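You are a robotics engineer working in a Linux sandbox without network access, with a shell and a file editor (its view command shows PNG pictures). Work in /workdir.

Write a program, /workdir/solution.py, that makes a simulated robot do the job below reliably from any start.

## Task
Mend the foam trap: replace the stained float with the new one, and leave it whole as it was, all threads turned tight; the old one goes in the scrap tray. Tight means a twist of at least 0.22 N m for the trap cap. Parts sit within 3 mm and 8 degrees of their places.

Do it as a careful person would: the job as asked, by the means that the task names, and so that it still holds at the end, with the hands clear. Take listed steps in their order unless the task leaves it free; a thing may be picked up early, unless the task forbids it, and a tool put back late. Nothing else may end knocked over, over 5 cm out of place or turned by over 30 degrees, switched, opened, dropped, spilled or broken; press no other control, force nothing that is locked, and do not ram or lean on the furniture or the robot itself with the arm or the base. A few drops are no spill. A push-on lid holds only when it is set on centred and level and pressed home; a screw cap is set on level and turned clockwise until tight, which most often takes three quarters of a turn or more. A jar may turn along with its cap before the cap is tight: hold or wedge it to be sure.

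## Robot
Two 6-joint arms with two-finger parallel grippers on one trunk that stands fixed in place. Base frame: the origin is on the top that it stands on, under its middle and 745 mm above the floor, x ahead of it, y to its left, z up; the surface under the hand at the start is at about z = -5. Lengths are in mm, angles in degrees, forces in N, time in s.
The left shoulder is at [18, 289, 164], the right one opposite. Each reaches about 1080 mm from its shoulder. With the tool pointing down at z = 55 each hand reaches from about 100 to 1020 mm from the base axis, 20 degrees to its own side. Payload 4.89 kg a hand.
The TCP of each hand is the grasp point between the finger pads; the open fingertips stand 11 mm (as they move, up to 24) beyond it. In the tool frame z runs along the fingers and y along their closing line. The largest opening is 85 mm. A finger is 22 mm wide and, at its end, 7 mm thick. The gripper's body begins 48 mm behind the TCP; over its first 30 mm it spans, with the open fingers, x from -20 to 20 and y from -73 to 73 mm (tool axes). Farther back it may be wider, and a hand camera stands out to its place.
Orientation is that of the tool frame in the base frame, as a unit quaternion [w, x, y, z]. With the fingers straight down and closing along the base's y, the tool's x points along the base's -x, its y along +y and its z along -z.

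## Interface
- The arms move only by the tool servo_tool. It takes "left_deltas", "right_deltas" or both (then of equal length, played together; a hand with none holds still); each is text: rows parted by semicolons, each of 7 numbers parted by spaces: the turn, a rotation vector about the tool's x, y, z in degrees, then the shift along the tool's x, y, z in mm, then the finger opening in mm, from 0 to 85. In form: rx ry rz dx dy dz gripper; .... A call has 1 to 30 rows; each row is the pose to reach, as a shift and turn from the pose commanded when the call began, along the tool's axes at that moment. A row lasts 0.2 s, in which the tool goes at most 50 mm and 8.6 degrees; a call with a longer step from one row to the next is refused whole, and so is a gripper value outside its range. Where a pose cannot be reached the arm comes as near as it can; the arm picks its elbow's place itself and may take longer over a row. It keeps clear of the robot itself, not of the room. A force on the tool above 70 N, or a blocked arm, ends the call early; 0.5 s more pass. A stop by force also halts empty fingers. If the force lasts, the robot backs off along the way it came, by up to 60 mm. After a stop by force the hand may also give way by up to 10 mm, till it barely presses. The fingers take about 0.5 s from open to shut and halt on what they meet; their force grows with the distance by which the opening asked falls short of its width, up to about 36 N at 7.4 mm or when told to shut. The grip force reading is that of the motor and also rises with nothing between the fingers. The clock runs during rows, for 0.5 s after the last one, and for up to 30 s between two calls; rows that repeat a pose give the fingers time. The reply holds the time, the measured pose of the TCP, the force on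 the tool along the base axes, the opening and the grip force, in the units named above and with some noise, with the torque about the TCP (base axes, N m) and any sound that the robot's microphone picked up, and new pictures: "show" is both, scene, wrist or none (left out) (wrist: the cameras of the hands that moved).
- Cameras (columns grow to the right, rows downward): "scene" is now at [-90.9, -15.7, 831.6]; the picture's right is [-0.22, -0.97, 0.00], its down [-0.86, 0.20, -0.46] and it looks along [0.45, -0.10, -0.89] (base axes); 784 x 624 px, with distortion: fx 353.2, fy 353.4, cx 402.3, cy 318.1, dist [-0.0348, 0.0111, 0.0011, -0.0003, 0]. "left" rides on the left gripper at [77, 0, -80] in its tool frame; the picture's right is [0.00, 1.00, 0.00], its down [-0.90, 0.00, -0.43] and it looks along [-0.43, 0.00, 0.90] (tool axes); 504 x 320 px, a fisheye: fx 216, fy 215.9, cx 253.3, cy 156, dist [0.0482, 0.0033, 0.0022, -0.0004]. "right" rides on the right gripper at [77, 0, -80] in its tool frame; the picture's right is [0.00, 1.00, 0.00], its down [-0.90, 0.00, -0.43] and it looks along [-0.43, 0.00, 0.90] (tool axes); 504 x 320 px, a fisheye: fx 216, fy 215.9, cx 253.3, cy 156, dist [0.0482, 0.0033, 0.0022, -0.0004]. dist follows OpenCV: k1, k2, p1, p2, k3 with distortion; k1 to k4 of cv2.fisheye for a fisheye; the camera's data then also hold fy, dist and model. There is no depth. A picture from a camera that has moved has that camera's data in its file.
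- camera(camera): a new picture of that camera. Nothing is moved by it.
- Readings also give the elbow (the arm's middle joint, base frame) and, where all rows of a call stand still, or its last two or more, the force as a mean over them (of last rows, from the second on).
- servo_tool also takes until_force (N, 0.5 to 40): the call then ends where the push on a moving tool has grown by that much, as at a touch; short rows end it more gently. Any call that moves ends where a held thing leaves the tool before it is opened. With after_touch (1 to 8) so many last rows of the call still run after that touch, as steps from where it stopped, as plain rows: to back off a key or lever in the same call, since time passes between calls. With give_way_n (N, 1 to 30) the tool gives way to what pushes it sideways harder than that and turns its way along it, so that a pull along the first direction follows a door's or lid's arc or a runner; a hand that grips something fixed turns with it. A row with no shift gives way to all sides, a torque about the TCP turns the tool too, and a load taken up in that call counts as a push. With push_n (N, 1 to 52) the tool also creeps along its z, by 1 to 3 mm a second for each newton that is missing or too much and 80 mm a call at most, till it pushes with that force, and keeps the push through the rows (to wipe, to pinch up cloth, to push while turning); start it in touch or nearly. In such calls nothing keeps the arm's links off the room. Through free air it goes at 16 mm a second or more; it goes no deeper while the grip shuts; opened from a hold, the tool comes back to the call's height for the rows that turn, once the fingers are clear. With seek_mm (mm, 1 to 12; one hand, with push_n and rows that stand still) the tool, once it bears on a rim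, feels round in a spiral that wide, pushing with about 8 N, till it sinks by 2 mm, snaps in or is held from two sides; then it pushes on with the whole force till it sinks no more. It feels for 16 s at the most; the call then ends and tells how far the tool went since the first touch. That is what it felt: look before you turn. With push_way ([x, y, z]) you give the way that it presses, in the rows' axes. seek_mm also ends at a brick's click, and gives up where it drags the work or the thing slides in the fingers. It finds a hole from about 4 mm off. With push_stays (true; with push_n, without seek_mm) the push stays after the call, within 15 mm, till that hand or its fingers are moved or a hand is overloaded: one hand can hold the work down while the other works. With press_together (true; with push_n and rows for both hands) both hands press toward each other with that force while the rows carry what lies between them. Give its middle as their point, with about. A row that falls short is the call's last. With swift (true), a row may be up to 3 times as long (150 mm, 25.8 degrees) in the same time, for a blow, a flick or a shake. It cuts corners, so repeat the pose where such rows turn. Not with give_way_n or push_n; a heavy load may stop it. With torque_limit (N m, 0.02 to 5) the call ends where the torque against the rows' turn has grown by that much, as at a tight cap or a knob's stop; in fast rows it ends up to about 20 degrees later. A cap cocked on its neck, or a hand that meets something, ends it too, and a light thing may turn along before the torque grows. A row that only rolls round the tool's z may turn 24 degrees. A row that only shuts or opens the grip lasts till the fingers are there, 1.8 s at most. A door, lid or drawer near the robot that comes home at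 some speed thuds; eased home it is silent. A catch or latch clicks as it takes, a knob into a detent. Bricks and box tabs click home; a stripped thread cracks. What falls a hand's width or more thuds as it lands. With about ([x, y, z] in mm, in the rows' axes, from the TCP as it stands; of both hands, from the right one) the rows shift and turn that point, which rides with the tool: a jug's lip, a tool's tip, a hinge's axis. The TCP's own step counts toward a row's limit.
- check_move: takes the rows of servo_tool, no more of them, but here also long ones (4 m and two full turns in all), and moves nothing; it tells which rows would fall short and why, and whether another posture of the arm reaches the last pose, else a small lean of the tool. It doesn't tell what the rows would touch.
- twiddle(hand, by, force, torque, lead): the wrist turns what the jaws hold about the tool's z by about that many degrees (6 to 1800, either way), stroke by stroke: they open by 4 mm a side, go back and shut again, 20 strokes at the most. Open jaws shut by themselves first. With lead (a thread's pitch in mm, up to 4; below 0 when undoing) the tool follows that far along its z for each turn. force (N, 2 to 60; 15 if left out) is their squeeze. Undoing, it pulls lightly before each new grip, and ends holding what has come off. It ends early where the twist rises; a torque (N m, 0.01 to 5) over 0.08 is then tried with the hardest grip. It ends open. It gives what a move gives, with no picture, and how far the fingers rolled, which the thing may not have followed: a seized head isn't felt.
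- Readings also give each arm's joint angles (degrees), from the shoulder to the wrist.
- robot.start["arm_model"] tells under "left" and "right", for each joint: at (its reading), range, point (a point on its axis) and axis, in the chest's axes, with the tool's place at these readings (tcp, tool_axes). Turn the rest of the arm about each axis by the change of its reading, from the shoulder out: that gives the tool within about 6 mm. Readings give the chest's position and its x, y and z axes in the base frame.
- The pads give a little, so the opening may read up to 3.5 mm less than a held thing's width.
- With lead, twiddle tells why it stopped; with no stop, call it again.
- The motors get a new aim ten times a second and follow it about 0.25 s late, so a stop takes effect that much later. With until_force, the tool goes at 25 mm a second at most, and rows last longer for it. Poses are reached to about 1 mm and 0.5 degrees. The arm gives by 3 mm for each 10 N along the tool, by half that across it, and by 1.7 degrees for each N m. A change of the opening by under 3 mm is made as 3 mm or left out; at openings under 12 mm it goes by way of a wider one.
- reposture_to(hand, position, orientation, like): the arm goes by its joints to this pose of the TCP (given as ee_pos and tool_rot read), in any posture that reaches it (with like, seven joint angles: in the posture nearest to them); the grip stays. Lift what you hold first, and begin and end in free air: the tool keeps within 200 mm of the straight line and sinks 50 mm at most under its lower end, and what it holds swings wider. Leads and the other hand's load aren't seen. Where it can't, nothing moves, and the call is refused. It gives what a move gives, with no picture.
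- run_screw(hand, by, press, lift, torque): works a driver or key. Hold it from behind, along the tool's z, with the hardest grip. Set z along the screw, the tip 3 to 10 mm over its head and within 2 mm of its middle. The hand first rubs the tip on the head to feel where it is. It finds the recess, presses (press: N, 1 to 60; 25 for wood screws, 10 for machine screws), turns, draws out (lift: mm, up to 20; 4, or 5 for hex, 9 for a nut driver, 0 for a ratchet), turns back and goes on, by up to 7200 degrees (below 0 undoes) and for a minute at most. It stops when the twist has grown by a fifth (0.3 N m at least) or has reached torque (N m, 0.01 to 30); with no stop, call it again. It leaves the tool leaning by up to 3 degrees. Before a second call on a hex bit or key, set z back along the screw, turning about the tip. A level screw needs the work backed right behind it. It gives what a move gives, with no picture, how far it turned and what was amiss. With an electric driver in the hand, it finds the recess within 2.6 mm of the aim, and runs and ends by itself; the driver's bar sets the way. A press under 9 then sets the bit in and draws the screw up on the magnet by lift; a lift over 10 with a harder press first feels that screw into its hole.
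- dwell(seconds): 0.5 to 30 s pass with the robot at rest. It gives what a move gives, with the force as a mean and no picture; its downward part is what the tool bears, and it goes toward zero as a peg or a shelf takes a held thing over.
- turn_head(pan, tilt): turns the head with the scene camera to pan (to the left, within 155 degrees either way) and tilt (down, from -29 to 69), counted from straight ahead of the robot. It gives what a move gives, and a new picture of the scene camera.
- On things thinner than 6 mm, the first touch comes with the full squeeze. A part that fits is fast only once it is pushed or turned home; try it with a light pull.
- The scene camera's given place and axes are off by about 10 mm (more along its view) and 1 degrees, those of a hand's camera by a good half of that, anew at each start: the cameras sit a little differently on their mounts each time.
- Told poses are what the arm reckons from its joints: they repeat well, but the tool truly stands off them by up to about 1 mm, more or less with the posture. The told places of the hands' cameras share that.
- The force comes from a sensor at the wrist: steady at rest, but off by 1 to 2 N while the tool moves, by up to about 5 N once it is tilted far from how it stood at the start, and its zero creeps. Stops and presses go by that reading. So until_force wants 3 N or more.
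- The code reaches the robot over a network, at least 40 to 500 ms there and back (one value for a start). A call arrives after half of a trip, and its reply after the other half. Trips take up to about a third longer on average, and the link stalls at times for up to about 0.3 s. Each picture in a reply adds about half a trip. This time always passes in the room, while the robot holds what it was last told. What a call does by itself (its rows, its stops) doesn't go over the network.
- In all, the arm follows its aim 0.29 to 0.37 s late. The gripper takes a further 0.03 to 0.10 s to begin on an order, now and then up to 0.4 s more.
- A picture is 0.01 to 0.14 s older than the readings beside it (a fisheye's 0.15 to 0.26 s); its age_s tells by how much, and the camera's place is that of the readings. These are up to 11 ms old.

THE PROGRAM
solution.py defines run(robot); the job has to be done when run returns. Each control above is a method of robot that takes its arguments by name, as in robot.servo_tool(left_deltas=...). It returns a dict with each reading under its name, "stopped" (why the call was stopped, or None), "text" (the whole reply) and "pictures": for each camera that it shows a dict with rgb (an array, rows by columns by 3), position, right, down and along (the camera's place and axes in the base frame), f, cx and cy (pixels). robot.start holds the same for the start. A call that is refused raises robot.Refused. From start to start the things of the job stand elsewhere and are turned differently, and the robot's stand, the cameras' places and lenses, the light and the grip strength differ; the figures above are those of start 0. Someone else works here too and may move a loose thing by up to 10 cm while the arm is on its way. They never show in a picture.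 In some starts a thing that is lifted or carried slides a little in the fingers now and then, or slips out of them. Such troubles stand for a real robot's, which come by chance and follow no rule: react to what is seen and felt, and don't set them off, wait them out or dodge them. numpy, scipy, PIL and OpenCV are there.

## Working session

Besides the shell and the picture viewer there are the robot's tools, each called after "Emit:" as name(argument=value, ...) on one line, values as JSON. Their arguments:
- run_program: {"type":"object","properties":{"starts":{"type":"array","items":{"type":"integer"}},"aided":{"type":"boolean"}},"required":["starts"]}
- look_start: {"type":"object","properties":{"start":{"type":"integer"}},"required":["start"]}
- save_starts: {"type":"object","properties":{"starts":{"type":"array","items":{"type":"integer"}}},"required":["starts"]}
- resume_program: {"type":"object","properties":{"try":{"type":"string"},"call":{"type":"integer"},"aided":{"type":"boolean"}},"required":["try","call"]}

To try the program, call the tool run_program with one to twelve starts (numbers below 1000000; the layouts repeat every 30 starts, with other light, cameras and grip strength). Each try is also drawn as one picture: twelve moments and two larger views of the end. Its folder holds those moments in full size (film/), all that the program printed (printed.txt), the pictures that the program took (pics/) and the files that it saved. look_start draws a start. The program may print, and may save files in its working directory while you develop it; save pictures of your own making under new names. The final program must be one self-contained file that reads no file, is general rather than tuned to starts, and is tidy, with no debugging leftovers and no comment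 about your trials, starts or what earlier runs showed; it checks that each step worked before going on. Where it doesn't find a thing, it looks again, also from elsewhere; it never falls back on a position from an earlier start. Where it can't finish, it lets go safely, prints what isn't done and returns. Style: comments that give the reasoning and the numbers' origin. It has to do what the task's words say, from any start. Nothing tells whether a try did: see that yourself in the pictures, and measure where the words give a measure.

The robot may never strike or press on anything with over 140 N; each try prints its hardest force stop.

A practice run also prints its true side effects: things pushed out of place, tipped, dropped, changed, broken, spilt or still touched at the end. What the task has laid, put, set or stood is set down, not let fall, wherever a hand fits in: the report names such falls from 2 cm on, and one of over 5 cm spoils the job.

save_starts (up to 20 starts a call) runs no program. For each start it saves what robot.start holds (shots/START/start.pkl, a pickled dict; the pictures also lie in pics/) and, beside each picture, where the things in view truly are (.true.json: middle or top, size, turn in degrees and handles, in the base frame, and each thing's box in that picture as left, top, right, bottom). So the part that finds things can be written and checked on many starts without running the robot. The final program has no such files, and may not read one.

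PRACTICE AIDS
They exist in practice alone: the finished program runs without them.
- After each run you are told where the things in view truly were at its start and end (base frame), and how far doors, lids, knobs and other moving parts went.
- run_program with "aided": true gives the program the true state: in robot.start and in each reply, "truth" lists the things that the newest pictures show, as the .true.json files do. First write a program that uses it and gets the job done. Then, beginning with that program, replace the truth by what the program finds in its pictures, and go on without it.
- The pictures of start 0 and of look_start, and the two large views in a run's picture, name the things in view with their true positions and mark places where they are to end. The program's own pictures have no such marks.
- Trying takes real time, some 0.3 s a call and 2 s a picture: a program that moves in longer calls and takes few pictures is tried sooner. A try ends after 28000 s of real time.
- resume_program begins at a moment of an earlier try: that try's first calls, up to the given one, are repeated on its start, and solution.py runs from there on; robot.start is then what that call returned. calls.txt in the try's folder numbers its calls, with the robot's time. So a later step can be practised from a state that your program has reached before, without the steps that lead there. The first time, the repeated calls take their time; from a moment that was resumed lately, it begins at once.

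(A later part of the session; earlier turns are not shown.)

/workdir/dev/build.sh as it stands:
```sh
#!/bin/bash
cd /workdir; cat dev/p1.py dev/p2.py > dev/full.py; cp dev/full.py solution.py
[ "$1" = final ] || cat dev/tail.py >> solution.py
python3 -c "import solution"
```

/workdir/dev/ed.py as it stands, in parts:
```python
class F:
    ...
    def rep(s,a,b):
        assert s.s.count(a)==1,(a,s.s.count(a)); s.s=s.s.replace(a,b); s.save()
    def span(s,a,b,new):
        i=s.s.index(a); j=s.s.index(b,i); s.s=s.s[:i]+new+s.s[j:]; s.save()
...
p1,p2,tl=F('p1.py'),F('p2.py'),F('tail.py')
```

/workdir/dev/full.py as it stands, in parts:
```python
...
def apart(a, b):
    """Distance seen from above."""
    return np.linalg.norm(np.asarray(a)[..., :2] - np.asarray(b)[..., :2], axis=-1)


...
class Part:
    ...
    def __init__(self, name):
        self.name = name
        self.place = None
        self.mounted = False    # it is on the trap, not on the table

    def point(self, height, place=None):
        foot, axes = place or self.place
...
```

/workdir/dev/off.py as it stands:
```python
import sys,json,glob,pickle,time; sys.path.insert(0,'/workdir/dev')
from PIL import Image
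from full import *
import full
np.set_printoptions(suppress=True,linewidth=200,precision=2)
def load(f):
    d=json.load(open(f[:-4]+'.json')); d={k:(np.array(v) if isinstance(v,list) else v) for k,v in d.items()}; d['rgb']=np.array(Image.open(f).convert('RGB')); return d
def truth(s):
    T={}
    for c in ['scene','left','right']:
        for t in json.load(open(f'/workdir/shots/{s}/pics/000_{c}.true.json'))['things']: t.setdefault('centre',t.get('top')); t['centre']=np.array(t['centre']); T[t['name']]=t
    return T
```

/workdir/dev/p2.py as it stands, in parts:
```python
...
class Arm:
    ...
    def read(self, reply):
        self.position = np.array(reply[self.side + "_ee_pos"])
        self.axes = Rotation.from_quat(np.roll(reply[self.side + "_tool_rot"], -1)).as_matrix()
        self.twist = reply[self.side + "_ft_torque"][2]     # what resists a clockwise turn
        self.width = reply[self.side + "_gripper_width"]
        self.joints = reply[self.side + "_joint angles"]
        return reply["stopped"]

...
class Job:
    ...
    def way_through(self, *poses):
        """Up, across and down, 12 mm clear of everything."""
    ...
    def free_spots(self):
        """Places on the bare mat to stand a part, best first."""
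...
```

```bash
cd /workdir && sed -n 470,920p dev/p2.py
```

```text
        return min(self.gaps(balls, but).min(), (bulky[:, 2] - bulky[:, 3]).min() - self.table)

    def is_roomy(self, pose, opening):
        return self.arm.is_at_ease(pose) and self.clearance(pose, opening) > 8

    def way_through(self, *poses):
        """Up, across and down, 12 mm clear of everything."""
        start, pose = self.arm.aim, poses[-1]
        across = [start] + self.arm.between(poses, 24, 14.5)
        # On a straight way a part is carried low, as it would bounce far after a long fall. Otherwise
        # the hand stays above the tallest loose part, wherever someone may have put that.
        low = self.held and len(poses) == 1

        def lowest(point):
            def balls(z):
                return self.balls(at_height(point, z), self.arm.width, SAG - 12)

            above_all = max(point.tcp[2], self.table + self.tube.height + 35)
            heights = (min(start.tcp[2], pose.tcp[2]) if low else above_all) + np.arange(0, 300, 8)
            enough = min(12.0, self.gaps(balls(heights[-1])).min())     # no height clears the mast
            return next(z for z in heights if self.gaps(balls(z)).min() >= enough)

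        # Rise a step early and sink a step late, and don't dip between two obstacles.
        z = maximum_filter1d([lowest(point) for point in across], 3)
        z = np.minimum(np.maximum.accumulate(z), np.maximum.accumulate(z[::-1])[::-1])
        return [*map(at_height, across, z), pose]

    def way_to(self, pose):
        """A way that the arm can go, or None: straight, or else round by the open space ahead of the mast."""
        ahead = [end._replace(tcp=np.maximum(end.tcp, [340, -np.inf, -np.inf])) for end in (self.arm.aim, pose)]
        ways = (self.way_through(*via, pose) for via in ([], ahead))
        return next((way for way in ways if self.arm.reaches(*way)), None)

    def go(self, way):
        if way is None:
            raise Trouble("the arm has no way to go")
        stopped = self.arm.move(*way, step=25.0 if self.held else 40.0)
        self.check_grip()
        if stopped:
            raise Trouble("the arm was stopped on its way: " + stopped)

    def choose(self, groups, opening, but=(), least_room=1.0):
        """Of these groups of poses one that is in reach, or None. Room counts first, up to 6 mm; then the order."""
        ranked = []
        for order, poses in enumerate(groups):
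            for pose in poses:
                if self.arm.is_at_ease(pose) and (room := self.clearance(pose, opening, but)) > least_room:
                    effort = 0.03 * abs(self.arm.roll(pose)) + 0.02 * abs(pose.azimuth - self.arm.aim.azimuth)
                    ranked.append(((max(0, (11 - room) // 5), order, effort - min(room, 15)), pose))
        ranked.sort(key=lambda entry: entry[0])
        return next((pose for _, pose in ranked if self.way_to(pose)), None)

    def grips(self, part):
        """The poses in which a part can be gripped where it is, in groups from best to worst."""
        axis, any_tilt = part.place.axes[:, 2], (0, 15, -15, 30, -30, 55)
        if part.stands():
            point = part.point(part.grip_height)
            others = [tilt for tilt in any_tilt if not part.mounted and tilt not in part.tilts]
            groups = [(AZIMUTHS, tilt) for tilt in (*part.tilts, *others)]
        else:
            # The pads go on its round sides. Tilting from -30 to 60 degrees, or back, then gives
            # it a quarter turn; from the other grips it can only be taken to a better place.
            point, ahead, behind, any_way = part.middle(), AZIMUTHS, AZIMUTHS, AZIMUTHS
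            if abs(axis[2]) < 0.5:
                ahead = azimuth_of(axis) + np.arange(-360, 541, 180 if part.symmetric else 360)
                behind = ahead + 180
                # A float is as long as it is wide, so its ends will do too.
                any_way = azimuth_of(axis) + np.arange(-360, 541, 90 if isinstance(part, Float) else 180)
            groups = [(ahead, -30), (behind, 58)] + [(any_way, tilt) for tilt in any_tilt]
        # A tilted finger's corner reaches lower, by a millimetre for each 10 degrees.
        return [[Pose(point + abs(tilt) / 10 * UP - GRIP_DEPTH * facing(azimuth, tilt)[:, 2], azimuth, tilt)
                 for azimuth in azimuths] for azimuths, tilt in groups]

    def resting(self, spot, azimuth):
        """The pose that rests the held part on a spot: upright, or as near as quarter turns and the hand allow."""
        axis = self.hold.axes[:, 2]
        tilt = np.degrees(np.arctan2(axis[0], -axis[2]))
        turns = (0, 180, -180, 90, -90) if self.held.symmetric else (0, 90, -90, 180, -180)
        tilt = next(tilt + by for by in turns if -36 < tilt + by < 64)
        axes = facing(azimuth, tilt)
        under = [*(axes @ self.held.middle(self.hold))[:2], (self.held.hull(self.hold) @ axes.T)[:, 2].min()]
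        return Pose(spot - under, azimuth, tilt)

    def leaves_handy(self, pose):
        """False if the held part, let go at this pose, would lie so that the hand can't stand it up."""
        part, axes = copy(self.held), facing(*pose[1:])
        part.place = Place(pose.tcp + axes @ self.hold.foot, axes @ self.hold.axes)
        return abs(part.place.axes[2, 2]) > 0.5 or any(self.is_roomy(grip, 85) for grip in chain(*self.grips(part)[:2]))

    def free_spots(self):
        """Places on the bare mat to stand a part, best first."""
        grid = bench_grid(15, self.table)
        spots = grid.reshape(-1, 3)
        # Whatever isn't mat in the overview counts too, such as the bench's edge or a leaflet that has fallen.
        bare = median_filter(self.overview.sample(self.overview.mask["mat"], self.overview.project(grid)), 3) > 0.5
        room = np.minimum(self.gaps(np.c_[spots, np.zeros(len(spots))]), distance_transform_edt(bare, 15).ravel())
        reach = apart(spots, self.arm.foot)
        routes = np.vstack([np.linspace(self.trap, end, 10) for end in (self.tray.foot, self.new.place.foot)])
        # Near the hand and off the floats' routes. Moved by 100 mm, the part should still be clear of the
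        # mast and of the bench's back edge, and 280 to 750 mm from the arm's foot, where the hand is at ease.
        merit = (2 * np.minimum(room, 90) - 0.2 * apart(spots, self.arm.position)
                 + np.minimum(apart(spots[:, None], routes).min(1), 60)
                 + 0.4 * np.minimum(spots[:, 0], 220) + 0.25 * np.minimum(reach, 380) - 0.4 * np.maximum(reach, 650))
        usable = (reach > 290) & (reach < 800) & (room > 45) & (apart(spots, self.trap) > 115)
        return spots[usable][np.argsort(-merit[usable])]

    # ------------------------------------------------------ taking and carrying

    def pick(self, part):
        tried = []
        for _ in range(6):
            if self.reach_for(part, tried) and self.close_on(part):
                return
            tried.append(self.arm.aim)
            part.mounted = False
            self.find(part)
        raise Trouble(f"the {part.name} could not be gripped")

    def choose_grip(self, part, play, but, tried):
        """A grip, if possible one not yet tried; the opening to come with; and whether it is a regular one.

        In a tight spot the fingers come barely open, may use up the margins round the obstacles,
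        and may take a loose part off the middle of their 22 mm width.
        """
        def is_new(pose):
            return all(apart(pose.tcp, other.tcp) > 20 or abs(pose.azimuth - other.azimuth) > 40 for other in tried)

        regular = self.grips(part)
        tight = [[pose._replace(tcp=pose.tcp + by * heading(pose.azimuth))
                  for pose in poses for by in ((0,) if part.mounted else (0, -6, 6))] for poses in regular]
        for wanted in (is_new, None):
            for groups, extra, least_room in ((regular, play, 1.0), (tight, 10, -10.0)):
                opening = 2 * part.radius + extra
                if grip := self.choose([filter(wanted, poses) for poses in groups], opening, but, least_room):
                    return grip, opening, groups is regular
        raise Trouble(f"the hand can't get at the {part.name}")

    def reach_for(self, part, tried):
        """Bring the open fingers round a part. False if it isn't where it was thought to be.

        One that stands loose is measured from above, and again between the fingers.
        """
        sure = self.is_seated(part) if part.mounted else part.stands()
        but = (part, "trap" if part.mounted else "tray" if self.is_in_tray(part) else None)
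        grip, opening, regular = self.choose_grip(part, 20 if sure else 30, but, tried)
        self.square = sure and (regular or part.mounted) and grip.tilt in part.tilts
        least_room = min(self.clearance(grip, opening, but), 3) - 4
        offset = grip.tcp - part.place.foot
        hover = 35 + max(part.hull()[:, 2].max(), self.table + (ROD_TOP if part.mounted else self.tube.height))

        def aimed():
            return grip._replace(tcp=part.place.foot + offset)

        def is_there():
            if part.mounted or not sure:
                return True
            view = self.look()
            self.note_loose_things(view)
            part.place, support = fit(view, part, part.place, LEVEL)
            return (support > 0.4 and apart(aimed().tcp, grip.tcp) < 6
                    and self.clearance(aimed(), opening, but) > least_room)

        self.arm.opening = max(opening, self.arm.opening)
        self.go(self.way_to(at_height(grip, hover)))
        if not is_there():
            return False
        self.arm.opening = opening
        self.arm.settle(at_height(aimed(), hover))
        if self.arm.feel(aimed().tcp[2], 6, step=5.0) or not is_there():
            return False
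        self.arm.settle(aimed())
        return True

    def close_on(self, part):
        """Shut the fingers, and note how the part sits in them. False if they don't meet it."""
        opening = self.arm.opening
        self.arm.fingers(0.0)
        # The pads give, so the opening may read up to 3.5 mm less than the part's
        # width. If it reads more, they have caught something else too, like the tray's wall.
        if not -4.5 < self.arm.width - 2 * part.radius < 1.1:
            self.arm.fingers(opening)
            return False
        # Shutting has drawn it to the middle between them.
        foot = (part.place.foot - self.arm.position) @ self.arm.axes
        foot[1] -= (part.middle() - self.arm.position) @ self.arm.axes[:, 1]
        self.held, self.hold = part, Place(foot, self.arm.axes.T @ part.place.axes)
        return True

    def carried(self):
        """The held part's place in the base frame."""
        return Place(self.arm.position + self.arm.axes @ self.hold.foot, self.arm.axes @ self.hold.axes)

    def foot_height(self):
        return self.held.hull(self.carried())[:, 2].min() - self.table

    def feel_to(self, height, force, step=2.0):
        """Feel down (or up) until the held part's foot is this high above the table."""
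        self.check_grip()
        stopped = self.arm.feel(self.arm.aim.tcp[2] + height - self.foot_height(), force, step)
        self.check_grip()
        return stopped

    def lift(self):
        """Draw the held part straight up off the rod, or off the table."""
        part, floor = self.held, self.foot_height()
        if part.mounted:
            if part is self.cap:
                self.unscrew()
            self.draw_off()
            self.check_hold()
        else:
            self.feel_to(floor + SAG, 30, step=5.0)
            if self.check_hold() > 8 and self.set_down(floor):
                raise Retake("has slid too far in the fingers")

    def draw_off(self):
        # The tube may sit tight on its seal; 40 N is the most that a push fit takes.
        if all(self.feel_to(ROD_TOP + SAG, force, step=5.0) for force in (20, 40)):
            raise Trouble(f"the {self.held.name} is stuck")
        self.held.mounted = False

    def check_grip(self):
        part = self.held
        if part and self.arm.width < 2 * part.radius - 8:
            part.place, part.mounted = upright([*part.middle(self.carried())[:2], self.table]), False
            self.held = None
            self.arm.fingers(85.0)      # they may have shut on the rod
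            raise Retake("has slipped out of the fingers")

    def check_hold(self):
        """Look whether the held part has slid, and reckon with it if so. Gives how far."""
        part, start, view = self.held, self.carried(), self.look()
        # One picture tells no depth: the upright hand's shows a slide downward, the tilted one's a slide aside.
        ways, downs = LEVEL, [0]
        if abs(self.arm.aim.tilt) < 10:
            ways, downs = np.array([UP, self.arm.axes[:, 1]]), range(-12, 30, 3)
        place, support = max((fit(view, part, start._replace(foot=start.foot - down * UP), ways) for down in downs),
                             key=lambda result: result[1])
        slide = (place.foot - start.foot) @ self.arm.axes * [1, 0, 1]
        if not self.square or support < 0.45 or np.linalg.norm(slide) < 1.5:    # the fit is good to about 1 mm
            slide = np.zeros(3)
        self.hold = self.hold._replace(foot=self.hold.foot + slide)
        self.note_loose_things(view)
        return np.linalg.norm(slide)

    def release(self):
        part, place = self.held, self.carried()
        part.place, self.held = place, None
        if part.stands() or (part.symmetric and place.axes[2, 2] < -0.9):
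            part.place = upright(part.middle() - part.height / 2 * UP)
        self.arm.fingers(2 * part.radius + 16)

    # ------------------------------------------------------------------ putting

    def hover_over(self, spot, above, but=()):
        """Bring the held part over a spot where it is to rest. False if the hand can't work there."""
        poses = [self.resting(spot, azimuth) for azimuth in AZIMUTHS]
        pose = self.choose([filter(self.leaves_handy, poses), poses], 2 * self.held.radius + 16, but)
        if pose:
            self.go(self.way_to(self.resting(spot + above * UP, pose.azimuth)))
        return pose is not None

    def land(self, height, force):
        """Lower the held part until it meets something. True if that is at this height."""
        slack = self.held.slack if self.square else SAG
        touched = self.feel_to(height - 15, force)
        if touched and self.foot_height() > height + slack:
            self.check_hold()   # it may have slid on the way down
        return bool(touched) and self.foot_height() < height + slack

    def set_down(self, floor):
        """Let go of the held part once it is felt to rest on a floor this high. False if it isn't."""
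        landed = self.land(floor, 4)
        if landed:
            self.release()
        return landed

    def lay_aside(self):
        tried = []
        for _ in range(12):
            spot = next((s for s in self.free_spots() if all(apart(s, other) > 40 for other in tried)), None)
            if spot is None:
                break
            tried.append(spot)
            if self.hover_over(spot, SAG + self.new.height):
                self.arm.settle(self.arm.aim)
                self.check_hold()
                room = self.clearance(self.resting(spot, self.arm.aim.azimuth), 2 * self.held.radius + 16)
                if room > 0 and self.set_down(0.0):
                    return
        raise Trouble(f"there is no free place for the {self.held.name}")

    def lay_in_tray(self):
        for _ in range(4):
            floor = self.tray.foot + TRAY_FLOOR * UP
            # The float has 30 mm of play each way, the open fingers 15.
            spots = [floor] + [floor + 12 * heading(azimuth) for azimuth in (45, 135, 225, 315)]
            if not any(self.hover_over(spot, TRAY[2] + SAG, ("tray",)) for spot in spots):
                raise Trouble("the hand can't get at the tray")
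            self.arm.settle(self.arm.aim)
            view = self.look()
            view.hide(self.held.hull(self.carried()))
            if view.share("red", floor + rings((42, 0))) > 0.8 and self.set_down(TRAY_FLOOR):
                return
            # It has been moved. Look from short of it, since from right above the fingers hide too much.
            _, azimuth, tilt = self.arm.aim
            short = [Pose(floor + 140 * UP - 95 * heading(azimuth + by), azimuth + by, tilt) for by in (0, 45, -45)]
            self.find_tray(chain(self.look_from(short), self.look_round()))
        raise Trouble("the tray doesn't stay in its place")

    def mount(self):
        """Lower the held part down the rod onto its seat; where it stands on a rim instead, try round about."""
        part = self.held
        if not self.square:
            return self.lay_aside()     # to be taken again from there
        rest = part.seat + (TURNS * PITCH if part is self.cap else 0.0)
        if not self.hover_over(self.trap + rest * UP, ROD_TOP + SAG - rest, ("trap",)):
            raise Trouble("the hand can't get at the trap")
        self.check_hold()
        for hop in HOPS:
            self.arm.settle(self.resting(self.trap + hop + self.foot_height() * UP, self.arm.aim.azimuth))
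            if self.land(rest, 7):
                part.mounted = True
                if part is self.tube:
                    self.feel_to(rest - 8, 15, step=1.0)    # home on its seal
                if part is self.cap:
                    self.screw(max(self.arm.aim.azimuth - 90, self.arm.roll_limit(-1)), torque_limit=0.15)
                self.release()
                part.place = upright(self.trap + rest * UP)
                return None
            # Up off whatever guides it: the rod, or for the tube the boss on which the float rests.
            self.feel_to(max(self.foot_height(), FLOAT_SEAT if part is self.tube else ROD_TOP) + 5, 30)
        self.draw_off()
        return self.lay_aside()

    # ------------------------------------------------------------------ threads

    def screw(self, azimuth, **how):
        """Turn the held cap, following its thread, until the hand is at this azimuth."""
        start, axis = self.arm.aim, self.cap.place.foot
        if self.cap.mounted and apart(self.carried().foot, self.trap) < 4:
            axis = self.trap
        by = azimuth - start.azimuth
        poses = [Pose(axis + turn(angle * UP) @ (start.tcp - axis) + angle / 360 * PITCH * UP, start.azimuth + angle, 0)
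                 for angle in np.linspace(0, by, int(abs(by) / 44) + 2)[1:]]
        stopped = self.arm.move(*poses, **how)
        self.check_grip()
        return stopped

    def regrip(self, azimuth):
        """Let go of the cap, which its thread holds, and take it again at this azimuth."""
        self.release()
        self.cap.place.foot[:2] = self.trap[:2]
        self.arm.settle(Pose(self.cap.point(self.cap.grip_height + GRIP_DEPTH), azimuth, 0.0))
        if not self.close_on(self.cap):
            self.cap.mounted = False
            raise Retake("is no longer between the fingers")

    def unscrew(self):
        """Turn the cap anticlockwise, stroke by stroke, until a light pull lifts it."""
        first, last = self.arm.roll_limit(-1), self.arm.roll_limit(1)
        for _ in range(12):
            self.screw(last)
            height = self.arm.aim.tcp[2]
            if not self.feel_to(self.foot_height() + 10, 7, step=1.5):
                return
            self.arm.move(at_height(self.arm.aim, height))
            self.regrip(first)
        raise Trouble("the cap doesn't come off")

    def tighten(self):
        """Turn the cap clockwise until it bears the twist asked for."""
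        self.pick(self.cap)
        first, last = self.arm.roll_limit(1), self.arm.roll_limit(-1)
        # A quarter turn was made on setting it on, and the last quarter goes slowly, as stops come late.
        loose = TURNS * 360 - 180.0
        for _ in range(10):
            zero, start = self.arm.twist, self.arm.aim.azimuth
            if loose > 0:
                # Running free, it takes 0.07 N m at most.
                stopped = self.screw(max(last, start - loose), torque_limit=0.15)
                loose = 0.0 if stopped else loose - (start - last)
            if self.turn_home(last, zero):
                self.release()
                return
            self.regrip(first)
        raise Trouble("the cap doesn't get tight")

    def turn_home(self, last, zero):
        """Turn slowly, as far as the azimuth `last`. True once the cap, at rest, bears more than is asked."""
        wanted = zero + TIGHT + 0.1     # the reading's noise is 0.03 N m
        for _ in range(20):
            if self.arm.aim.azimuth < last + 5:
                break
            # One call at a time, since each counts the twist from its own beginning.
            missing = max(wanted - max(self.arm.twist, zero), 0.1)
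            if self.screw(max(last, self.arm.aim.azimuth - 32), turn_step=1.5, torque_limit=missing):
                # A stop lets the arm spring back. Half a degree winds it up again by 0.3 N m at most.
                for _ in range(10):
                    self.screw(self.arm.aim.azimuth - 0.5)
                    if self.arm.twist > wanted:
                        return True
        return False

    def close_trap(self):
        for _ in range(3):
            self.bring(self.cap, self.mount, self.is_seated)
            try:
                self.tighten()
            except Retake as reason:
                print(f"The cap {reason}.")
                self.find(self.cap)
                continue
            # A cap that has cocked gets tight too, but above its seat.
            self.inspect(self.cap)
            if self.cap.place.foot[2] - self.table < CAP_SEAT + 2.5:
                return
        raise Trouble("the cap doesn't come down on the tube")

    # ---------------------------------------------------------------------- end

    def withdraw(self):
        """Set down whatever is still held, on a free place or else on what is under it; then take the hand clear."""
        with suppress(Trouble, Retake):
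            if self.held and not self.held.mounted:
                self.lay_aside()
        with suppress(Retake):
            if self.held:
                self.feel_to(-15, 5)
                self.release()
        self.arm.move(at_height(self.arm.aim, max(self.arm.aim.tcp[2], self.table + 300)))


def run(robot):
    job = Job(robot)
    steps = job.steps()
    for number, (_, step) in enumerate(steps):
        try:
            step()
        except Exception as reason:     # whatever it is, the hand has to let go safely
            print(f"Stopped: {reason}. Not done: " + "; ".join(name for name, _ in steps[number:]) + ".")
            break
    else:
        print("The trap is whole and tight with the new float in it; the stained one is in the tray.")
    try:
        job.withdraw()
    except robot.Refused as reason:
        print(f"The hand could not be taken clear: {reason}")
```

```bash
cd /workdir && cat dev/tail.py; cat dev/drop.py; cat dev/lg.sh; cat dev/ed.py; ls
```

```text
# ======== practice-only logging and watchdog ========
import time as _time, pickle as _pickle
np.set_printoptions(suppress=True, precision=1, linewidth=200)
_run = run
_print = print; _LINES = []
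import sys as _sys, traceback as _tb
def print(*a):
    _LINES.append(" ".join(str(x) for x in a))
    if _sys.exc_info()[0] not in (None, Trouble, Retake): _LINES.append(_tb.format_exc()[-700:].strip())
_N = {"cap": "trap cap", "tube": "sight tube"}
class _Spy:
    def __init__(s, r): s._r = r; s.start = r.start; s.Refused = r.Refused; s.n = 0; s.truth = {}; s.t0 = _time.time(); s.clock = 0; s.npic = 0
    def __getattr__(s, name):
        def f(**k):
            s.n += 1
            if s.n > 1500 or s.clock > 1800: raise KeyboardInterrupt("watchdog")
            r = getattr(s._r, name)(**k)
            s.clock = r.get("clock", s.clock)
            if name == "camera": s.truth = {t["name"]: t for t in r.get("truth") or [] if "centre" in t}; s.npic += 1
            odd = {a: b for a, b in r.items() if not a.startswith(("left", "right", "chest", "head", "every", "stopped")) and not a.startswith("hardest") and a not in ("text", "truth", "pictures", "clock", "stopped", "taken")}
            if name != "check_move" and (r["stopped"] and "as much as was asked" not in r["stopped"] or odd):
                print(f"   [{s.n} {s.clock:.0f}s] {name}", (r["stopped"] or "").replace("the force on the tool changed by as much as was asked", "TOUCH").split("; the commanded")[0], r.get("left_ee_pos"), r.get("left_ft_force"), "w", r.get("left_gripper_width"), odd or "")
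            return r
        return f
_LOOKS = []
def _wrap(name, after):
    old = getattr(Job, name)
    def new(self, *a, **k):
        out = old(self, *a, **k); after(self, out, *a); return out
    setattr(Job, name, new)
def _true(j, part):
    return j.robot.truth.get(_N.get(part.name, part.name))
def _tag(j): return f"[{j.robot.n} {j.robot.clock:.0f}s pic{j.robot.npic - 1}]"
def _hold(j, out, *a):
    if not j.held: return print(_tag(j), "no hold")
    p = j.held; t = _true(j, p); c = j.carried()
    print(_tag(j), "hold", p.name, "slid %.1f" % out, "az", np.array(j.arm.aim[1:]), "mid_t", p.middle(j.hold), "h %.1f" % j.foot_height(), "w", j.arm.width, "" if j.square else "UNSQUARE",
          *(("ERR", p.middle(c) - t["centre"], "tt", t["tilt"]) if t else ()))
def _found(what):
    def f(j, out, p, *a):
        t = _true(j, p)
        print(_tag(j), what, p.name, "" if out is None else out, "M" if p.mounted else "", p.middle() - [0, 0, j.table], "" if p.stands() else p.place.axes[:, 2], *(("ERR", p.middle() - t["centre"], "tt", t["tilt"]) if t else ()))
    return f
def _look(j, view, *a):
    _LOOKS.append(dict(pic={k: v for k, v in view.picture.items()}, mount=j.mount_error, leaflet=j.leaflet and tuple(j.leaflet), table=j.table, trap=j.trap, pos=j.arm.position, axes=j.arm.axes, width=j.arm.width,
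                       held=j.held and j.held.name, hold=j.hold and tuple(j.hold), truth=j.robot.truth, call=j.robot.n, mounted=[p.name for p in j.parts if p.mounted], tray=j.tray and tuple(j.tray)))
_wrap("look", _look); _wrap("check_hold", _hold); _wrap("find", _found("found")); _wrap("inspect", _found("inspect")); _wrap("examine", _found("examine"))
_wrap("survey", lambda j, o: print(_tag(j), "survey trap", j.trap, "mount", j.mount_error, "tray", j.tray.foot, "new", j.new.place.foot, "leaflet", j.leaflet and j.leaflet.foot, *(("ERR", j.cap.middle() - _true(j, j.cap)["centre"]) if _true(j, j.cap) else ())))
_wrap("land", lambda j, o, h, *a: print(_tag(j), "land", o, "over %.1f" % (j.foot_height() - h)))
_wrap("reach_for", lambda j, o, p, *a: o or print(_tag(j), "reach failed", p.name, j.arm.aim))
_wrap("close_on", lambda j, o, p: o or print(_tag(j), "close failed", p.name))
_wrap("turn_home", lambda j, o, *a: o and print(_tag(j), "TIGHT az %.1f twist %.2f" % (j.arm.aim.azimuth, j.arm.twist)))
_wrap("screw", lambda j, o, *a: o and print(_tag(j), "screw az %.1f twist %.2f" % (j.arm.aim.azimuth, j.arm.twist)))
def run(robot):
    try: _run(_Spy(robot))
    finally: _pickle.dump(_LOOKS, open("looks.pkl", "wb")); _print(*[l for l in _LINES if l[:1] not in " ["], sep="\n"); open("log.txt", "w").write("\n".join(_LINES) + "\n")

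# ======== practice-only: the harness lets parts fall, to test the recovery ========
_go = Job.go
def _dropping_go(j, way):
    if not hasattr(j, "_rng"):
        j._rng = np.random.default_rng(int(abs(j.robot.start["pictures"]["scene"]["position"][1]) * 1000) + SEED)
        j._plan = {p.name: int(j._rng.integers(0, 2)) if p in (j.cap, j.tube) else 0 for p in j.parts if j._rng.random() < PROB[p.name]}
        print("   plan", j._plan)
    p = j.held
    if p and way and p.name in j._plan:
        j._plan[p.name] -= 1
        if j._plan[p.name] < 0:
            del j._plan[p.name]
            k = max(2, int(len(way) * j._rng.uniform(0.25, 0.85)))
            j.arm.move(*way[:k], step=25.0)
            for _ in range(10 if j.arm.aim.tilt < 10 or j._rng.random() < 0.5 else 0):
                pose = at_height(j.arm.aim, j.arm.aim.tcp[2] + 5)._replace(tilt=j._rng.choice([-30, 45, 55]) if j.arm.aim.tilt < 10 else j._rng.choice([-20, 0]))
                if j.clearance(pose, j.arm.width) > 8 and j.arm.is_at_ease(pose) and j.arm.reaches(pose):
                    j.arm.move(at_height(j.arm.aim, pose.tcp[2]), pose); break
            j.arm.fingers(85.0); j.arm.fingers(0.0)
            print(_tag(j), "HARNESS DROP", p.name, j.arm.aim)
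            j.check_grip()
    return _go(j, way)
Job.go = _dropping_go
SEED = 1
PROB = {"cap": 0.5, "tube": 0.6, "stained float": 0.4, "new float": 0.6}
#!/bin/bash
# lg.sh run start...
r=$1; shift
for s in "$@"; do echo "=== $r $s"; sed -e 's/servo_tool stopped in row //; s/ (left hand)//; s/az\/tilt //; s/truetilt/tt/; s/array//g; s/  */ /g' /workdir/runs/${r}_start$s/log.txt | awk '/^ seen/{s=$0;next}{print $0 s; s=""}' | cut -c1-230; done
class F:
    def __init__(s,f): s.f='/workdir/dev/'+f; s.s=open(s.f).read()
    def rep(s,a,b):
        assert s.s.count(a)==1,(a,s.s.count(a)); s.s=s.s.replace(a,b); s.save()
    def span(s,a,b,new):
        i=s.s.index(a); j=s.s.index(b,i); s.s=s.s[:i]+new+s.s[j:]; s.save()
    def save(s): open(s.f,'w').write(s.s)
p1,p2,tl=F('p1.py'),F('p2.py'),F('tail.py')
dev
pics
runs
shots
solution.py
start0
```

```bash
cd /workdir && dev/lg.sh 040 94 | head -90; cat dev/off2.py
```

```text
=== 040 94
 plan {'cap': 1, 'tube': 0, 'stained float': 0, 'new float': 0}
[34 55s pic9] survey trap [220.5 91.8 -1.4] mount [ 2.2 -1.1 -0.4 -0.1 -0.3 0.1] tray [ 282.1 -120.7 -1.4] new [320.1 106.1 -1.4] leaflet [398. -24. -1.4] ERR [ 0.5 -0.2 0.1]
[81 181s pic10] hold cap slid 0.0 az [297.4 0. ] mid_t [-0. 0. 13.] h 167.2 w 52.5 ERR [ 0.6 -0.6 0.5] tt 0
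[90 196s pic11] hold cap slid 0.0 az [180. 0.1] mid_t [-0. 0. 13.] h 61.0 w 52.5 ERR [ 0.5 -0.1 0.2] tt 0
[92 205s pic11] land True over -0.3
[96 211s pic12] found cap [420.3 295. 14.5] ERR [ 0.3 -0. 0.1] tt 0
[107 232s pic13] hold tube slid 0.0 az [150. 0.] mid_t [-0. 0. 31.5] h 167.0 w 51.6 ERR [0.4 0. 0.6] tt 0
[114 244s pic13] HARNESS DROP tube Pose(tcp=([276.9, 217.1, 141.2]), azimuth=np.float64(163.125), tilt=np.int64(45))
The tube has slipped out of the fingers.
[128 266s pic17] examine tube True [318.3 201.9 26. ] [ 0.9 -0.4 0. ] ERR [ 0.3 -0.1 0.6] tt 90
[128 266s pic17] found tube [318.3 201.9 26. ] [ 0.9 -0.4 0. ] ERR [ 0.3 -0.1 0.6] tt 90
[139 284s pic18] hold tube slid 0.0 az [157.8 0. ] mid_t [-0. -0. 10.5] h 27.5 w 51.6 UNSQUARE ERR [ 1.2 -0.3 0.1] tt 90
[144 289s pic19] hold tube slid 0.0 az [165. 0.2] mid_t [-0. -0. 10.5] h 61.0 w 51.6 UNSQUARE ERR [1. 0.1 0.6] tt 90
[146 298s pic19] land True over -0.2
[161 317s pic23] examine tube True [300.4 235.6 26. ] [-1. 0.3 0. ] ERR [ 0.4 -2.4 0.6] tt 90
[161 317s pic23] found tube [300.4 235.6 26. ] [-1. 0.3 0. ] ERR [ 0.4 -2.4 0.6] tt 90
[172 334s pic24] hold tube slid 0.0 az [164.2 0. ] mid_t [ 0.1 -0. 10.1] h 28.1 w 51.6 UNSQUARE ERR [ 0.8 -0.7 0.7] tt 90
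[177 339s pic25] hold tube slid 0.0 az [165. 0.3] mid_t [ 0.1 -0. 10.1] h 61.1 w 51.6 UNSQUARE ERR [ 0.9 -0.6 0.7] tt 90
[179 348s pic25] land True over -0.1
[194 367s pic29] examine tube True [294.3 217.2 26. ] [-1. 0.3 0. ] ERR [ 0.3 -1.8 0.6] tt 90
[194 367s pic29] found tube [294.3 217.2 26. ] [-1. 0.3 0. ] ERR [ 0.3 -1.8 0.6] tt 90
[208 388s pic30] hold tube slid 0.0 az [164.4 0. ] mid_t [-0.7 0. 10.4] h 27.4 w 52.5 UNSQUARE ERR [ 1. -0.2 0.1] tt 90
[216 396s pic31] hold tube slid 0.0 az [165. 0.1] mid_t [-0.7 0. 10.4] h 61.1 w 52.5 UNSQUARE ERR [ 0.4 0.2 -0.3] tt 90
[218 405s pic31] land True over 0.0
[233 425s pic35] examine tube True [300.9 235.8 26. ] [ 1. -0.3 0. ] ERR [ 0.9 -2.2 0.6] tt 90
[233 425s pic35] found tube [300.9 235.8 26. ] [ 1. -0.3 0. ] ERR [ 0.9 -2.2 0.6] tt 90
[247 445s pic36] hold tube slid 0.0 az [165.3 0. ] mid_t [-0.3 0. 9.6] h 28.0 w 51.3 UNSQUARE ERR [ 1.7 -0.8 0.6] tt 90
[252 450s pic37] hold tube slid 0.0 az [165. -0.4] mid_t [-0.3 0. 9.6] h 60.5 w 51.3 UNSQUARE ERR [ 1.8 -0.8 0.1] tt 90
[254 459s pic37] land True over 0.1
[269 478s pic41] examine tube True [299.9 236.1 26. ] [ 1. -0.3 0. ] ERR [-0.1 -1.9 0.6] tt 90
[269 478s pic41] found tube [299.9 236.1 26. ] [ 1. -0.3 0. ] ERR [-0.1 -1.9 0.6] tt 90
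[286 502s pic42] hold tube slid 0.0 az [164.7 0. ] mid_t [-0.2 -0. 10.5] h 27.1 w 51.6 UNSQUARE ERR [ 0.6 -0.7 -0. ] tt 90
[294 511s pic43] hold tube slid 0.0 az [165. -0.2] mid_t [-0.2 -0. 10.5] h 61.2 w 51.6 UNSQUARE ERR [ 0.9 0.1 -0.2] tt 90
[296 520s pic43] land True over -0.3
[311 540s pic47] examine tube True [295.6 215.7 26. ] [-1. 0.3 0. ] ERR [ 0.6 -2.3 0.6] tt 90
[311 540s pic47] found tube [295.6 215.7 26. ] [-1. 0.3 0. ] ERR [ 0.6 -2.3 0.6] tt 90
[322 556s pic48] hold tube slid 0.0 az [165.1 0. ] mid_t [ 0.1 -0. 10.5] h 27.5 w 51.9 UNSQUARE ERR [ 1.1 -0.1 0.1] tt 90
[327 561s pic49] hold tube slid 0.0 az [165. 0.2] mid_t [ 0.1 -0. 10.5] h 60.9 w 51.9 UNSQUARE ERR [1.9 0.1 0.6] tt 90
[329 570s pic49] land True over 0.2
[344 588s pic53] examine tube True [298.4 230.5 26. ] [-1. 0.3 0. ] ERR [ 0.4 -1.5 0.6] tt 90
[344 588s pic53] found tube [298.4 230.5 26. ] [-1. 0.3 0. ] ERR [ 0.4 -1.5 0.6] tt 90
[357 608s pic54] hold tube slid 0.0 az [164.4 0. ] mid_t [ 0.2 0. 10.1] h 27.2 w 44.1 UNSQUARE ERR [ 1.2 -0.3 24. ] tt 88
[362 613s pic55] hold tube slid 0.0 az [165. -0.3] mid_t [ 0.2 0. 10.1] h 60.6 w 44.1 UNSQUARE ERR [ 0.4 -0.9 24.4] tt 88
[363 618s pic55] land True over 24.4
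[378 637s pic59] examine tube True [295.3 218. 26. ] [ 1. -0.3 0. ] ERR [ 0.3 -2. 0.6] tt 90
[378 637s pic59] found tube [295.3 218. 26. ] [ 1. -0.3 0. ] ERR [ 0.3 -2. 0.6] tt 90
Stopped: the tube doesn't come to its place. Not done: taking the tube off; scrapping the stained float; putting the new float on the rod; putting the tube back; screwing the cap on tight; making sure that the stained float is in 
exec(open('/workdir/dev/off.py').read())
class FakeArm(Arm):
    def __init__(s,L): s.position,s.axes,s.width=L['pos'],L['axes'],L['width']
def looks(run): return pickle.load(open(f'/workdir/runs/{run}/looks.pkl','rb'))
def view_of(L,mount=None):
    v=View(L['pic'],L['mount'] if mount is None else mount,L['leaflet'] and Place(*L['leaflet']))
    for h in FakeArm(L).finger_hulls(): v.hide(h)
    return v
NAMES={"cap":"trap cap","tube":"sight tube"}
def mk(n): return Cap('cap') if n=='cap' else Tube('tube') if n=='tube' else Float(n,n[0]=='s')
def sheet(ims,cols,out='/tmp/z.png'):
    h=max(i.shape[0] for i in ims); w=max(i.shape[1] for i in ims)
    W=np.zeros((h*((len(ims)+cols-1)//cols),w*cols,3),np.uint8)
    for k,i in enumerate(ims): W[h*(k//cols):h*(k//cols)+i.shape[0],w*(k%cols):w*(k%cols)+i.shape[1]]=i
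    Image.fromarray(W).save(out)
def crop(v,c,half=50,z=4,pts=(),label='',mask=False):
    im=np.array(v.picture['rgb'],np.uint8)
    if mask: im=(im*(0.5+0.5*v.open[...,None])).astype(np.uint8)
    M=np.array([[z,0,z*(half-c[0])],[0,z,z*(half-c[1])]],float)
    im=cv2.warpAffine(im,M,(int(2*half*z),int(2*half*z)),flags=cv2.INTER_CUBIC)
    for p,col in pts:
        for q in np.reshape(p,(-1,2)): cv2.circle(im,tuple(int(a) for a in np.round(z*(q-c+half))),1,col,-1)
    cv2.putText(im,label,(3,12),0,0.45,(255,255,0),1)
    return im
```

```bash
cd /workdir && dev/lg.sh 040 91 | tail -25
```

```text
[152 304s pic20] hold stained float slid 0.0 az [105. 40.] mid_t [-3.7 -0. 14.5] h 166.8 w 33.2 
 [156 309s] servo_tool [239.1, -1.6, 199.6] [-0.5, -0.1, 0.5] w 85.2 {'heard': 'thud, thud'}
[157 311s pic20] HARNESS DROP stained float Pose(tcp=([239.4, -1.3, 199.6]), azimuth=np.float64(105.0), tilt=np.float64(39.993315247363604))
The stained float has slipped out of the fingers.
[173 335s pic24] inspect stained float False [237.4 4.8 16.5] 
[185 354s pic28] found stained float [ 202. -356.2 16.5] 
[189 359s pic29] reach failed stained float Pose(tcp=([ 208.2, -357.9, 121. ]), azimuth=np.float64(165.0), tilt=40)
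[205 378s pic33] examine stained float True [ 203.2 -355.8 16.5] 
[205 378s pic33] found stained float [ 203.2 -355.8 16.5] 
[209 382s pic34] reach failed stained float Pose(tcp=([ 206.4, -350.2, 121. ]), azimuth=np.float64(240.0), tilt=40)
[223 399s pic37] examine stained float True [ 202.8 -354.7 17. ] [-0.2 1. 0. ]
[223 399s pic37] found stained float [ 202.8 -354.7 17. ] [-0.2 1. 0. ]
[233 417s pic38] hold stained float slid 0.0 az [ 9.8 -15. ] mid_t [ 0.6 -0. 11.1] h 28.0 w 33.2 UNSQUARE
[242 435s pic39] land True over 0.6
[257 454s pic43] examine stained float True [ 229.2 -127.1 17. ] [0.9 0.5 0. ]
[257 454s pic43] found stained float [ 229.2 -127.1 17. ] [0.9 0.5 0. ]
[270 475s pic46] hold new float slid 0.0 az [195. 40.] mid_t [-3.7 0. 14.4] h 28.0 w 33.5 
 [276 484s] servo_tool [183.5, 65.8, 155.0] [-0.1, 1.6, 0.6] w 84.8 {'heard': 'thud'}
[277 486s pic46] HARNESS DROP new float Pose(tcp=([182.9, 65.9, 154.6]), azimuth=np.float64(195.0), tilt=np.int64(-20))
The new float has slipped out of the fingers.
[294 507s pic50] inspect new float False [191.6 68. 16.5] 
[332 556s pic58] examine new float True [-93.8 258.8 17. ] [1. 0.1 0. ]
[332 556s pic58] found new float [-93.8 258.8 17. ] [1. 0.1 0. ]
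[347 580s pic59] hold new float slid 0.0 az [183.2 -30. ] mid_t [ 1.3 0. 13.3] h 27.5 w 32.8 UNSQUARE
Stopped: there is no free place for the new float. Not done: putting the new float on the rod; putting the tube back; screwing the cap on tight; making sure that the stained float is in the tray.
```

```bash
cd /workdir && cat > /tmp/e.py <<'EOF'
exec(open('/workdir/dev/ed.py').read())
p1.rep('''        self.mounted = False    # it is on the trap, not on the table
''','''        self.mounted = False    # it is on the trap, not on the table
        self.spots_tried = []   # for laying it aside; if that is needed again, another may do better
''')
p2.rep('''        tried = []
        for _ in range(12):
            spot = next((s for s in self.free_spots() if all(apart(s, other) > 40 for other in tried)), None)
''','''        tried = self.held.spots_tried
        for _ in range(12):
            spot = next((s for s in self.free_spots() if all(apart(s, other) > 50 for other in tried)), None)
''')
p2.span('''        ahead = [end._replace(tcp=np.maximum''','''        return next((way for way in ways''','''        start, end = (end._replace(tilt=0.0) for end in (self.arm.aim, pose))
        ahead = [end._replace(tcp=np.maximum(end.tcp, [340, -np.inf, -np.inf])) for end in (start, end)]
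        ways = (self.way_through(*via, pose) for via in ([], [start, *ahead, end]))
''')
p2.rep('''start, end = (end._replace(tilt=0.0) for end in (self.arm.aim, pose))
        ahead = [end._replace(tcp=np.maximum(end.tcp, [340, -np.inf, -np.inf])) for end in (start, end)]
        ways = (self.way_through(*via, pose) for via in ([], [start, *ahead, end]))''','''first, last = (end._replace(tilt=0.0) for end in (self.arm.aim, pose))
        ahead = [end._replace(tcp=np.maximum(end.tcp, [340, -np.inf, -np.inf])) for end in (first, last)]
        ways = (self.way_through(*via, pose) for via in ([], [first, *ahead, last]))''')
EOF
python3 /tmp/e.py && dev/build.sh && cat dev/drop.py >> solution.py && cat >> solution.py <<'EOF'
SEED = 11
PROB = {"cap": 0.6, "tube": 0.6, "stained float": 0.4, "new float": 0.5}
EOF
python3 -c "import solution"; awk 'length>120' dev/full.py; grep -n "def way_to" -A8 dev/p2.py
```

```text
497:    def way_to(self, pose):
498-        """A way that the arm can go, or None: straight, or else round by the open space ahead of the mast."""
499-        first, last = (end._replace(tilt=0.0) for end in (self.arm.aim, pose))
500-        ahead = [end._replace(tcp=np.maximum(end.tcp, [340, -np.inf, -np.inf])) for end in (first, last)]
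501-        ways = (self.way_through(*via, pose) for via in ([], [first, *ahead, last]))
502-        return next((way for way in ways if self.arm.reaches(*way)), None)
503-
504-    def go(self, way):
505-        if way is None:
```

Emit:
run_program(starts=[94,91], aided=true)

```text
start 94: the program ran to its end; ended at 935 s after 534 calls; force stops 0; side effects: trap lid on the floor; picture: runs/041_start94/film.png
truly, at the start (base frame, mm): new float middle [320.0, 106.0, 15.0], turned 71.0 degrees; sight tube middle [220.0, 92.0, 83.0], turned -88.0 degrees; trap cap middle [220.0, 92.0, 138.0], turned -88.0 degrees; stained float middle [220.0, 92.0, 64.0], turned -88.0 degrees; scrap tray top [281.0, -117.0, 2.0], turned -63.0 degrees; leaflet middle [488.0, -26.0, 131.0], turned -91.0 degrees; scrap tray middle [281.0, -117.0, 9.0], turned -63.0 degrees
truly, at the end (base frame, mm): 
The tube has slipped out of the fingers.
The stained float has slipped out of the fingers.
The new float has slipped out of the fingers.
The cap has slipped out of the fingers.
Stopped: the cap is nowhere in sight. Not done: screwing the cap on tight; making sure that the stained float is in the tray.

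start 91: the program ran to its end; ended at 541 s after 307 calls; force stops 0; side effects: none; picture: runs/041_start91/film.png
truly, at the start (base frame, mm): new float middle [104.0, 90.0, 13.0], turned 140.0 degrees; sight tube middle [234.0, 43.0, 81.0], turned -96.0 degrees; trap cap middle [234.0, 43.0, 136.0], turned -96.0 degrees; stained float middle [234.0, 43.0, 62.0], turned -96.0 degrees; scrap tray top [228.0, -123.0, 0.0], turned -97.0 degrees; leaflet middle [480.0, 101.0, 129.0], turned -103.0 degrees
truly, at the end (base frame, mm): new float middle [104.0, 89.0, 13.0], turned 139.0 degrees; sight tube middle [418.0, -203.0, 22.0], turned -170.0 degrees; trap cap middle [435.0, 520.0, 11.0], turned 148.0 degrees; stained float middle [234.0, 43.0, 62.0], turned -96.0 degrees; scrap tray top [228.0, -123.0, 0.0], turned -97.0 degrees; scrap tray middle [228.0, -123.0, 7.0], turned -97.0 degrees; leaflet middle [481.0, 101.0, 129.0], turned -103.0 degrees; beer line spares box middle [596.0, -464.0, 41.0], turned -89.0 degrees
The cap has slipped out of the fingers.
The tube has slipped out of the fingers.
The tube has slipped out of the fingers.
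Stopped: the hand can't get at the tube. Not done: taking the tube off; scrapping the stained float; putting the new float on the rod; putting the tube back; screwing the cap on tight; making sure that the stained float is in the tray.
```

```bash
cd /workdir && dev/lg.sh 041 91 | cut -c1-190; dev/lg.sh 041 94 | cut -c1-170 | sed -n '8,24p'; dev/lg.sh 041 94 | cut -c1-170 | tail -12
```

```text
=== 041 91
 plan {'cap': 0, 'tube': 0, 'stained float': 0, 'new float': 0}
[34 52s pic9] survey trap [234.3 43.6 -4.1] mount [ 1.7 3.4 10.9 -0. -0.3 0.1] tray [ 229. -124.5 -4.1] new [104. 90.4 -4.1] leaflet [384. 123. -4.1] ERR [ 0.3 0.6 -0.6]
[79 173s pic10] hold cap slid 0.0 az [293.8 0. ] mid_t [ 0. -0. 12.4] h 166.7 w 52.8 ERR [ 0.1 -0.3 -0.7] tt 0
[86 185s pic10] HARNESS DROP cap Pose(tcp=([268.1, 151.2, 88.8]), azimuth=np.float64(207.93333333333334), tilt=np.int64(45))
The cap has slipped out of the fingers.
[99 205s pic14] examine cap True [130.8 124.6 14.5] [ 0. 0. -1.] ERR [-0.2 -0.4 -0.6] tt 180
[99 205s pic14] found cap [130.8 124.6 14.5] [ 0. 0. -1.] ERR [-0.2 -0.4 -0.6] tt 180
[119 229s pic15] hold cap slid 0.0 az [ 45. -30.] mid_t [ 1.7 0. 12.5] h 27.9 w 53.6 UNSQUARE ERR [-0.2 -0.2 -0.6] tt 180
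[128 246s pic16] hold cap slid 0.0 az [180. 59.7] mid_t [ 1.7 0. 12.5] h 60.9 w 52.4 UNSQUARE ERR [-2.7 -0.3 -0.2] tt 89
[130 255s pic16] land True over -1.0
[144 277s pic20] examine cap True [437.1 433.5 27. ] [-1. 0. 0.] ERR [ 0.1 -0.5 -0.1] tt 90
[144 277s pic20] found cap [437.1 433.5 27. ] [-1. 0. 0.] ERR [ 0.1 -0.5 -0.1] tt 90
[155 294s pic21] hold cap slid 0.0 az [179.3 0. ] mid_t [ 0.2 -0. 10.5] h 27.3 w 53.6 UNSQUARE ERR [ 0. 0.4 -0.8] tt 90
[160 299s pic22] hold cap slid 0.0 az [195. -0.] mid_t [ 0.2 -0. 10.5] h 61.4 w 53.6 UNSQUARE ERR [0.2 0.2 0.3] tt 90
[162 308s pic22] land True over 0.1
[176 329s pic26] examine cap True [463. 482. 27.] [-1. -0.3 0. ] ERR [ 0. -1. -0.1] tt 90
[176 329s pic26] found cap [463. 482. 27.] [-1. -0.3 0. ] ERR [ 0. -1. -0.1] tt 90
[185 346s pic27] hold cap slid 0.0 az [195.5 -30. ] mid_t [ 1.8 -0. 12.6] h 27.4 w 52.8 UNSQUARE ERR [-0.4 -0.3 0.3] tt 90
[190 353s pic28] hold cap slid 0.0 az [195. 59.9] mid_t [ 1.8 -0. 12.6] h 60.6 w 52.8 UNSQUARE ERR [0.9 0.9 0.3] tt 0
[192 361s pic28] land True over 0.6
[196 368s pic29] found cap [434.1 520.1 14.5] ERR [-0.9 0.1 -0.6] tt 0
[210 394s pic30] hold tube slid 0.0 az [135. 0.] mid_t [ 0.5 -0. 31.1] h 166.0 w 52.0 ERR [-0.5 0.5 -0.1] tt 0
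[217 405s pic30] HARNESS DROP tube Pose(tcp=([268.3, 151.1, 138.2]), azimuth=np.float64(145.0), tilt=np.int64(-30))
The tube has slipped out of the fingers.
[230 423s pic34] examine tube True [313. 62.8 26. ] [-0.4 0.9 0. ] ERR [-1. -1.2 -0.1] tt 90
[230 423s pic34] found tube [313. 62.8 26. ] [-0.4 0.9 0. ] ERR [-1. -1.2 -0.1] tt 90
[241 441s pic35] hold tube slid 0.0 az [115.1 15. ] mid_t [ 5. -0. 13.4] h 27.5 w 52.0 UNSQUARE ERR [ 0.8 -1.2 -0.6] tt 90
[246 449s pic36] hold tube slid 0.0 az [60. 15.] mid_t [ 5. -0. 13.4] h 61.4 w 51.1 UNSQUARE ERR [ 1.1 1.1 -1.6] tt 93
[248 458s pic36] land True over 0.7
[264 482s pic40] examine tube True [ 375.1 -204.7 26. ] [0.5 0.9 0. ] ERR [ 2.1 -0.7 -0.1] tt 90
[264 482s pic40] found tube [ 375.1 -204.7 26. ] [0.5 0.9 0. ] ERR [ 2.1 -0.7 -0.1] tt 90
[277 506s pic41] hold tube slid 0.0 az [239.8 -30. ] mid_t [ 2.2 0. 12.5] h 27.7 w 51.1 UNSQUARE ERR [ 0.5 -0.9 -0.4] tt 90
 [291 518s] 10: the held thing left the tool [421.2, -223.4, 208.4] [0.4, 0.2, 0.4] w 0.0 
The tube has slipped out of the fingers.
[306 538s pic45] examine tube True [ 421.5 -202.1 26. ] [-0.2 1. 0. ] ERR [ 3.5 0.9 -0.1] tt 90
[306 538s pic45] found tube [ 421.5 -202.1 26. ] [-0.2 1. 0. ] ERR [ 3.5 0.9 -0.1] tt 90
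Stopped: the hand can't get at the tube. Not done: taking the tube off; scrapping the stained float; putting the new float on the rod; putting the tube back; screwing the cap on tight; makin
[108 232s pic13] hold tube slid 0.0 az [150. 0.] mid_t [-0.4 0. 31.3] h 166.8 w 51.6 ERR [ 0.4 -0.1 0.4] tt 0
 [111 237s] 12: the held thing left the tool [275.9, 217.4, 135.7] [-0.5, -0.5, -0.4] w 0.0 
[115 244s pic13] HARNESS DROP tube Pose(tcp=([275.9, 217.4, 140.7]), azimuth=np.float64(163.11548223350255), tilt=np.int64(45))
The tube has slipped out of the fingers.
[130 264s pic17] examine tube True [277.3 257.9 26. ] [0.1 1. 0. ] ERR [ 3.3 -0.1 0.6] tt 90
[130 264s pic17] found tube [277.3 257.9 26. ] [0.1 1. 0. ] ERR [ 3.3 -0.1 0.6] tt 90
[144 286s pic18] hold tube slid 0.0 az [264.5 -30. ] mid_t [ 1.5 0. 13.2] h 27.3 w 52.5 UNSQUARE ERR [-0.7 0.1 -0.1] tt 90
[151 297s pic19] hold tube slid 0.0 az [255. 60.] mid_t [ 1.5 0. 13.2] h 61.1 w 52.5 UNSQUARE ERR [ 0.3 0.1 -0.1] tt 179
[153 306s pic19] land True over 0.0
[157 313s pic20] found tube [435.7 414.6 45. ] ERR [ 0.7 -0.4 0.6] tt 180
[170 339s pic21] hold stained float slid 0.0 az [195. 40.] mid_t [-4.1 -0. 14.3] h 166.3 w 32.7 ERR [ 0.5 -0.3 0.4] tt 0
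[175 348s pic21] HARNESS DROP stained float Pose(tcp=([254. , -7.1, 90.3]), azimuth=np.float64(167.72727272727272), tilt=np.float64(40.044236650847935))
The stained float has slipped out of the fingers.
[188 367s pic25] examine stained float True [228.7 -41.5 17. ] [0.3 0.9 0. ] ERR [ 0.7 -0.5 0.6] tt 90
[188 367s pic25] found stained float [228.7 -41.5 17. ] [0.3 0.9 0. ] ERR [ 0.7 -0.5 0.6] tt 90
[205 387s pic26] hold stained float slid 0.0 az [70.6 0. ] mid_t [-6.2 -0. 10.1] h 27.5 w 33.6 UNSQUARE ERR [0.7 1.5 0.1] tt 90
[215 405s pic27] land True over 0.6
[433 767s pic65] found tube M [220.6 91.7 85.1] 
[450 796s pic68] hold cap slid 0.0 az [180. 0.] mid_t [-0. 0. 13.1] h 27.8 w 52.5 
 [456 807s] servo_tool [262.9, 135.1, 195.3] [0.6, 0.0, 1.0] w 85.2 {'heard': 'thud'}
 [457 809s] servo_tool [262.9, 135.1, 195.3] [0.7, 0.1, 0.9] w 0.0 {'heard': 'thud, thud'}
[457 809s pic68] HARNESS DROP cap Pose(tcp=([263.4, 135.3, 195.1]), azimuth=np.float64(156.42857142857144), tilt=np.int64(45))
The cap has slipped out of the fingers.
[473 834s pic72] inspect cap False [254.4 138.8 14.5] 
[483 850s pic75] examine cap False [254.4 138.8 14.5] 
[486 856s pic76] examine cap False [254.4 138.8 14.5] 
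[510 905s pic83] examine cap False [254.4 138.8 14.5] 
[527 928s pic86] examine cap False [254.4 138.8 14.5] 
Stopped: the cap is nowhere in sight. Not done: screwing the cap on tight; making sure that the stained float is in the tray.
```

```bash
cd /workdir && dev/build.sh
```

```text
(no output)
```

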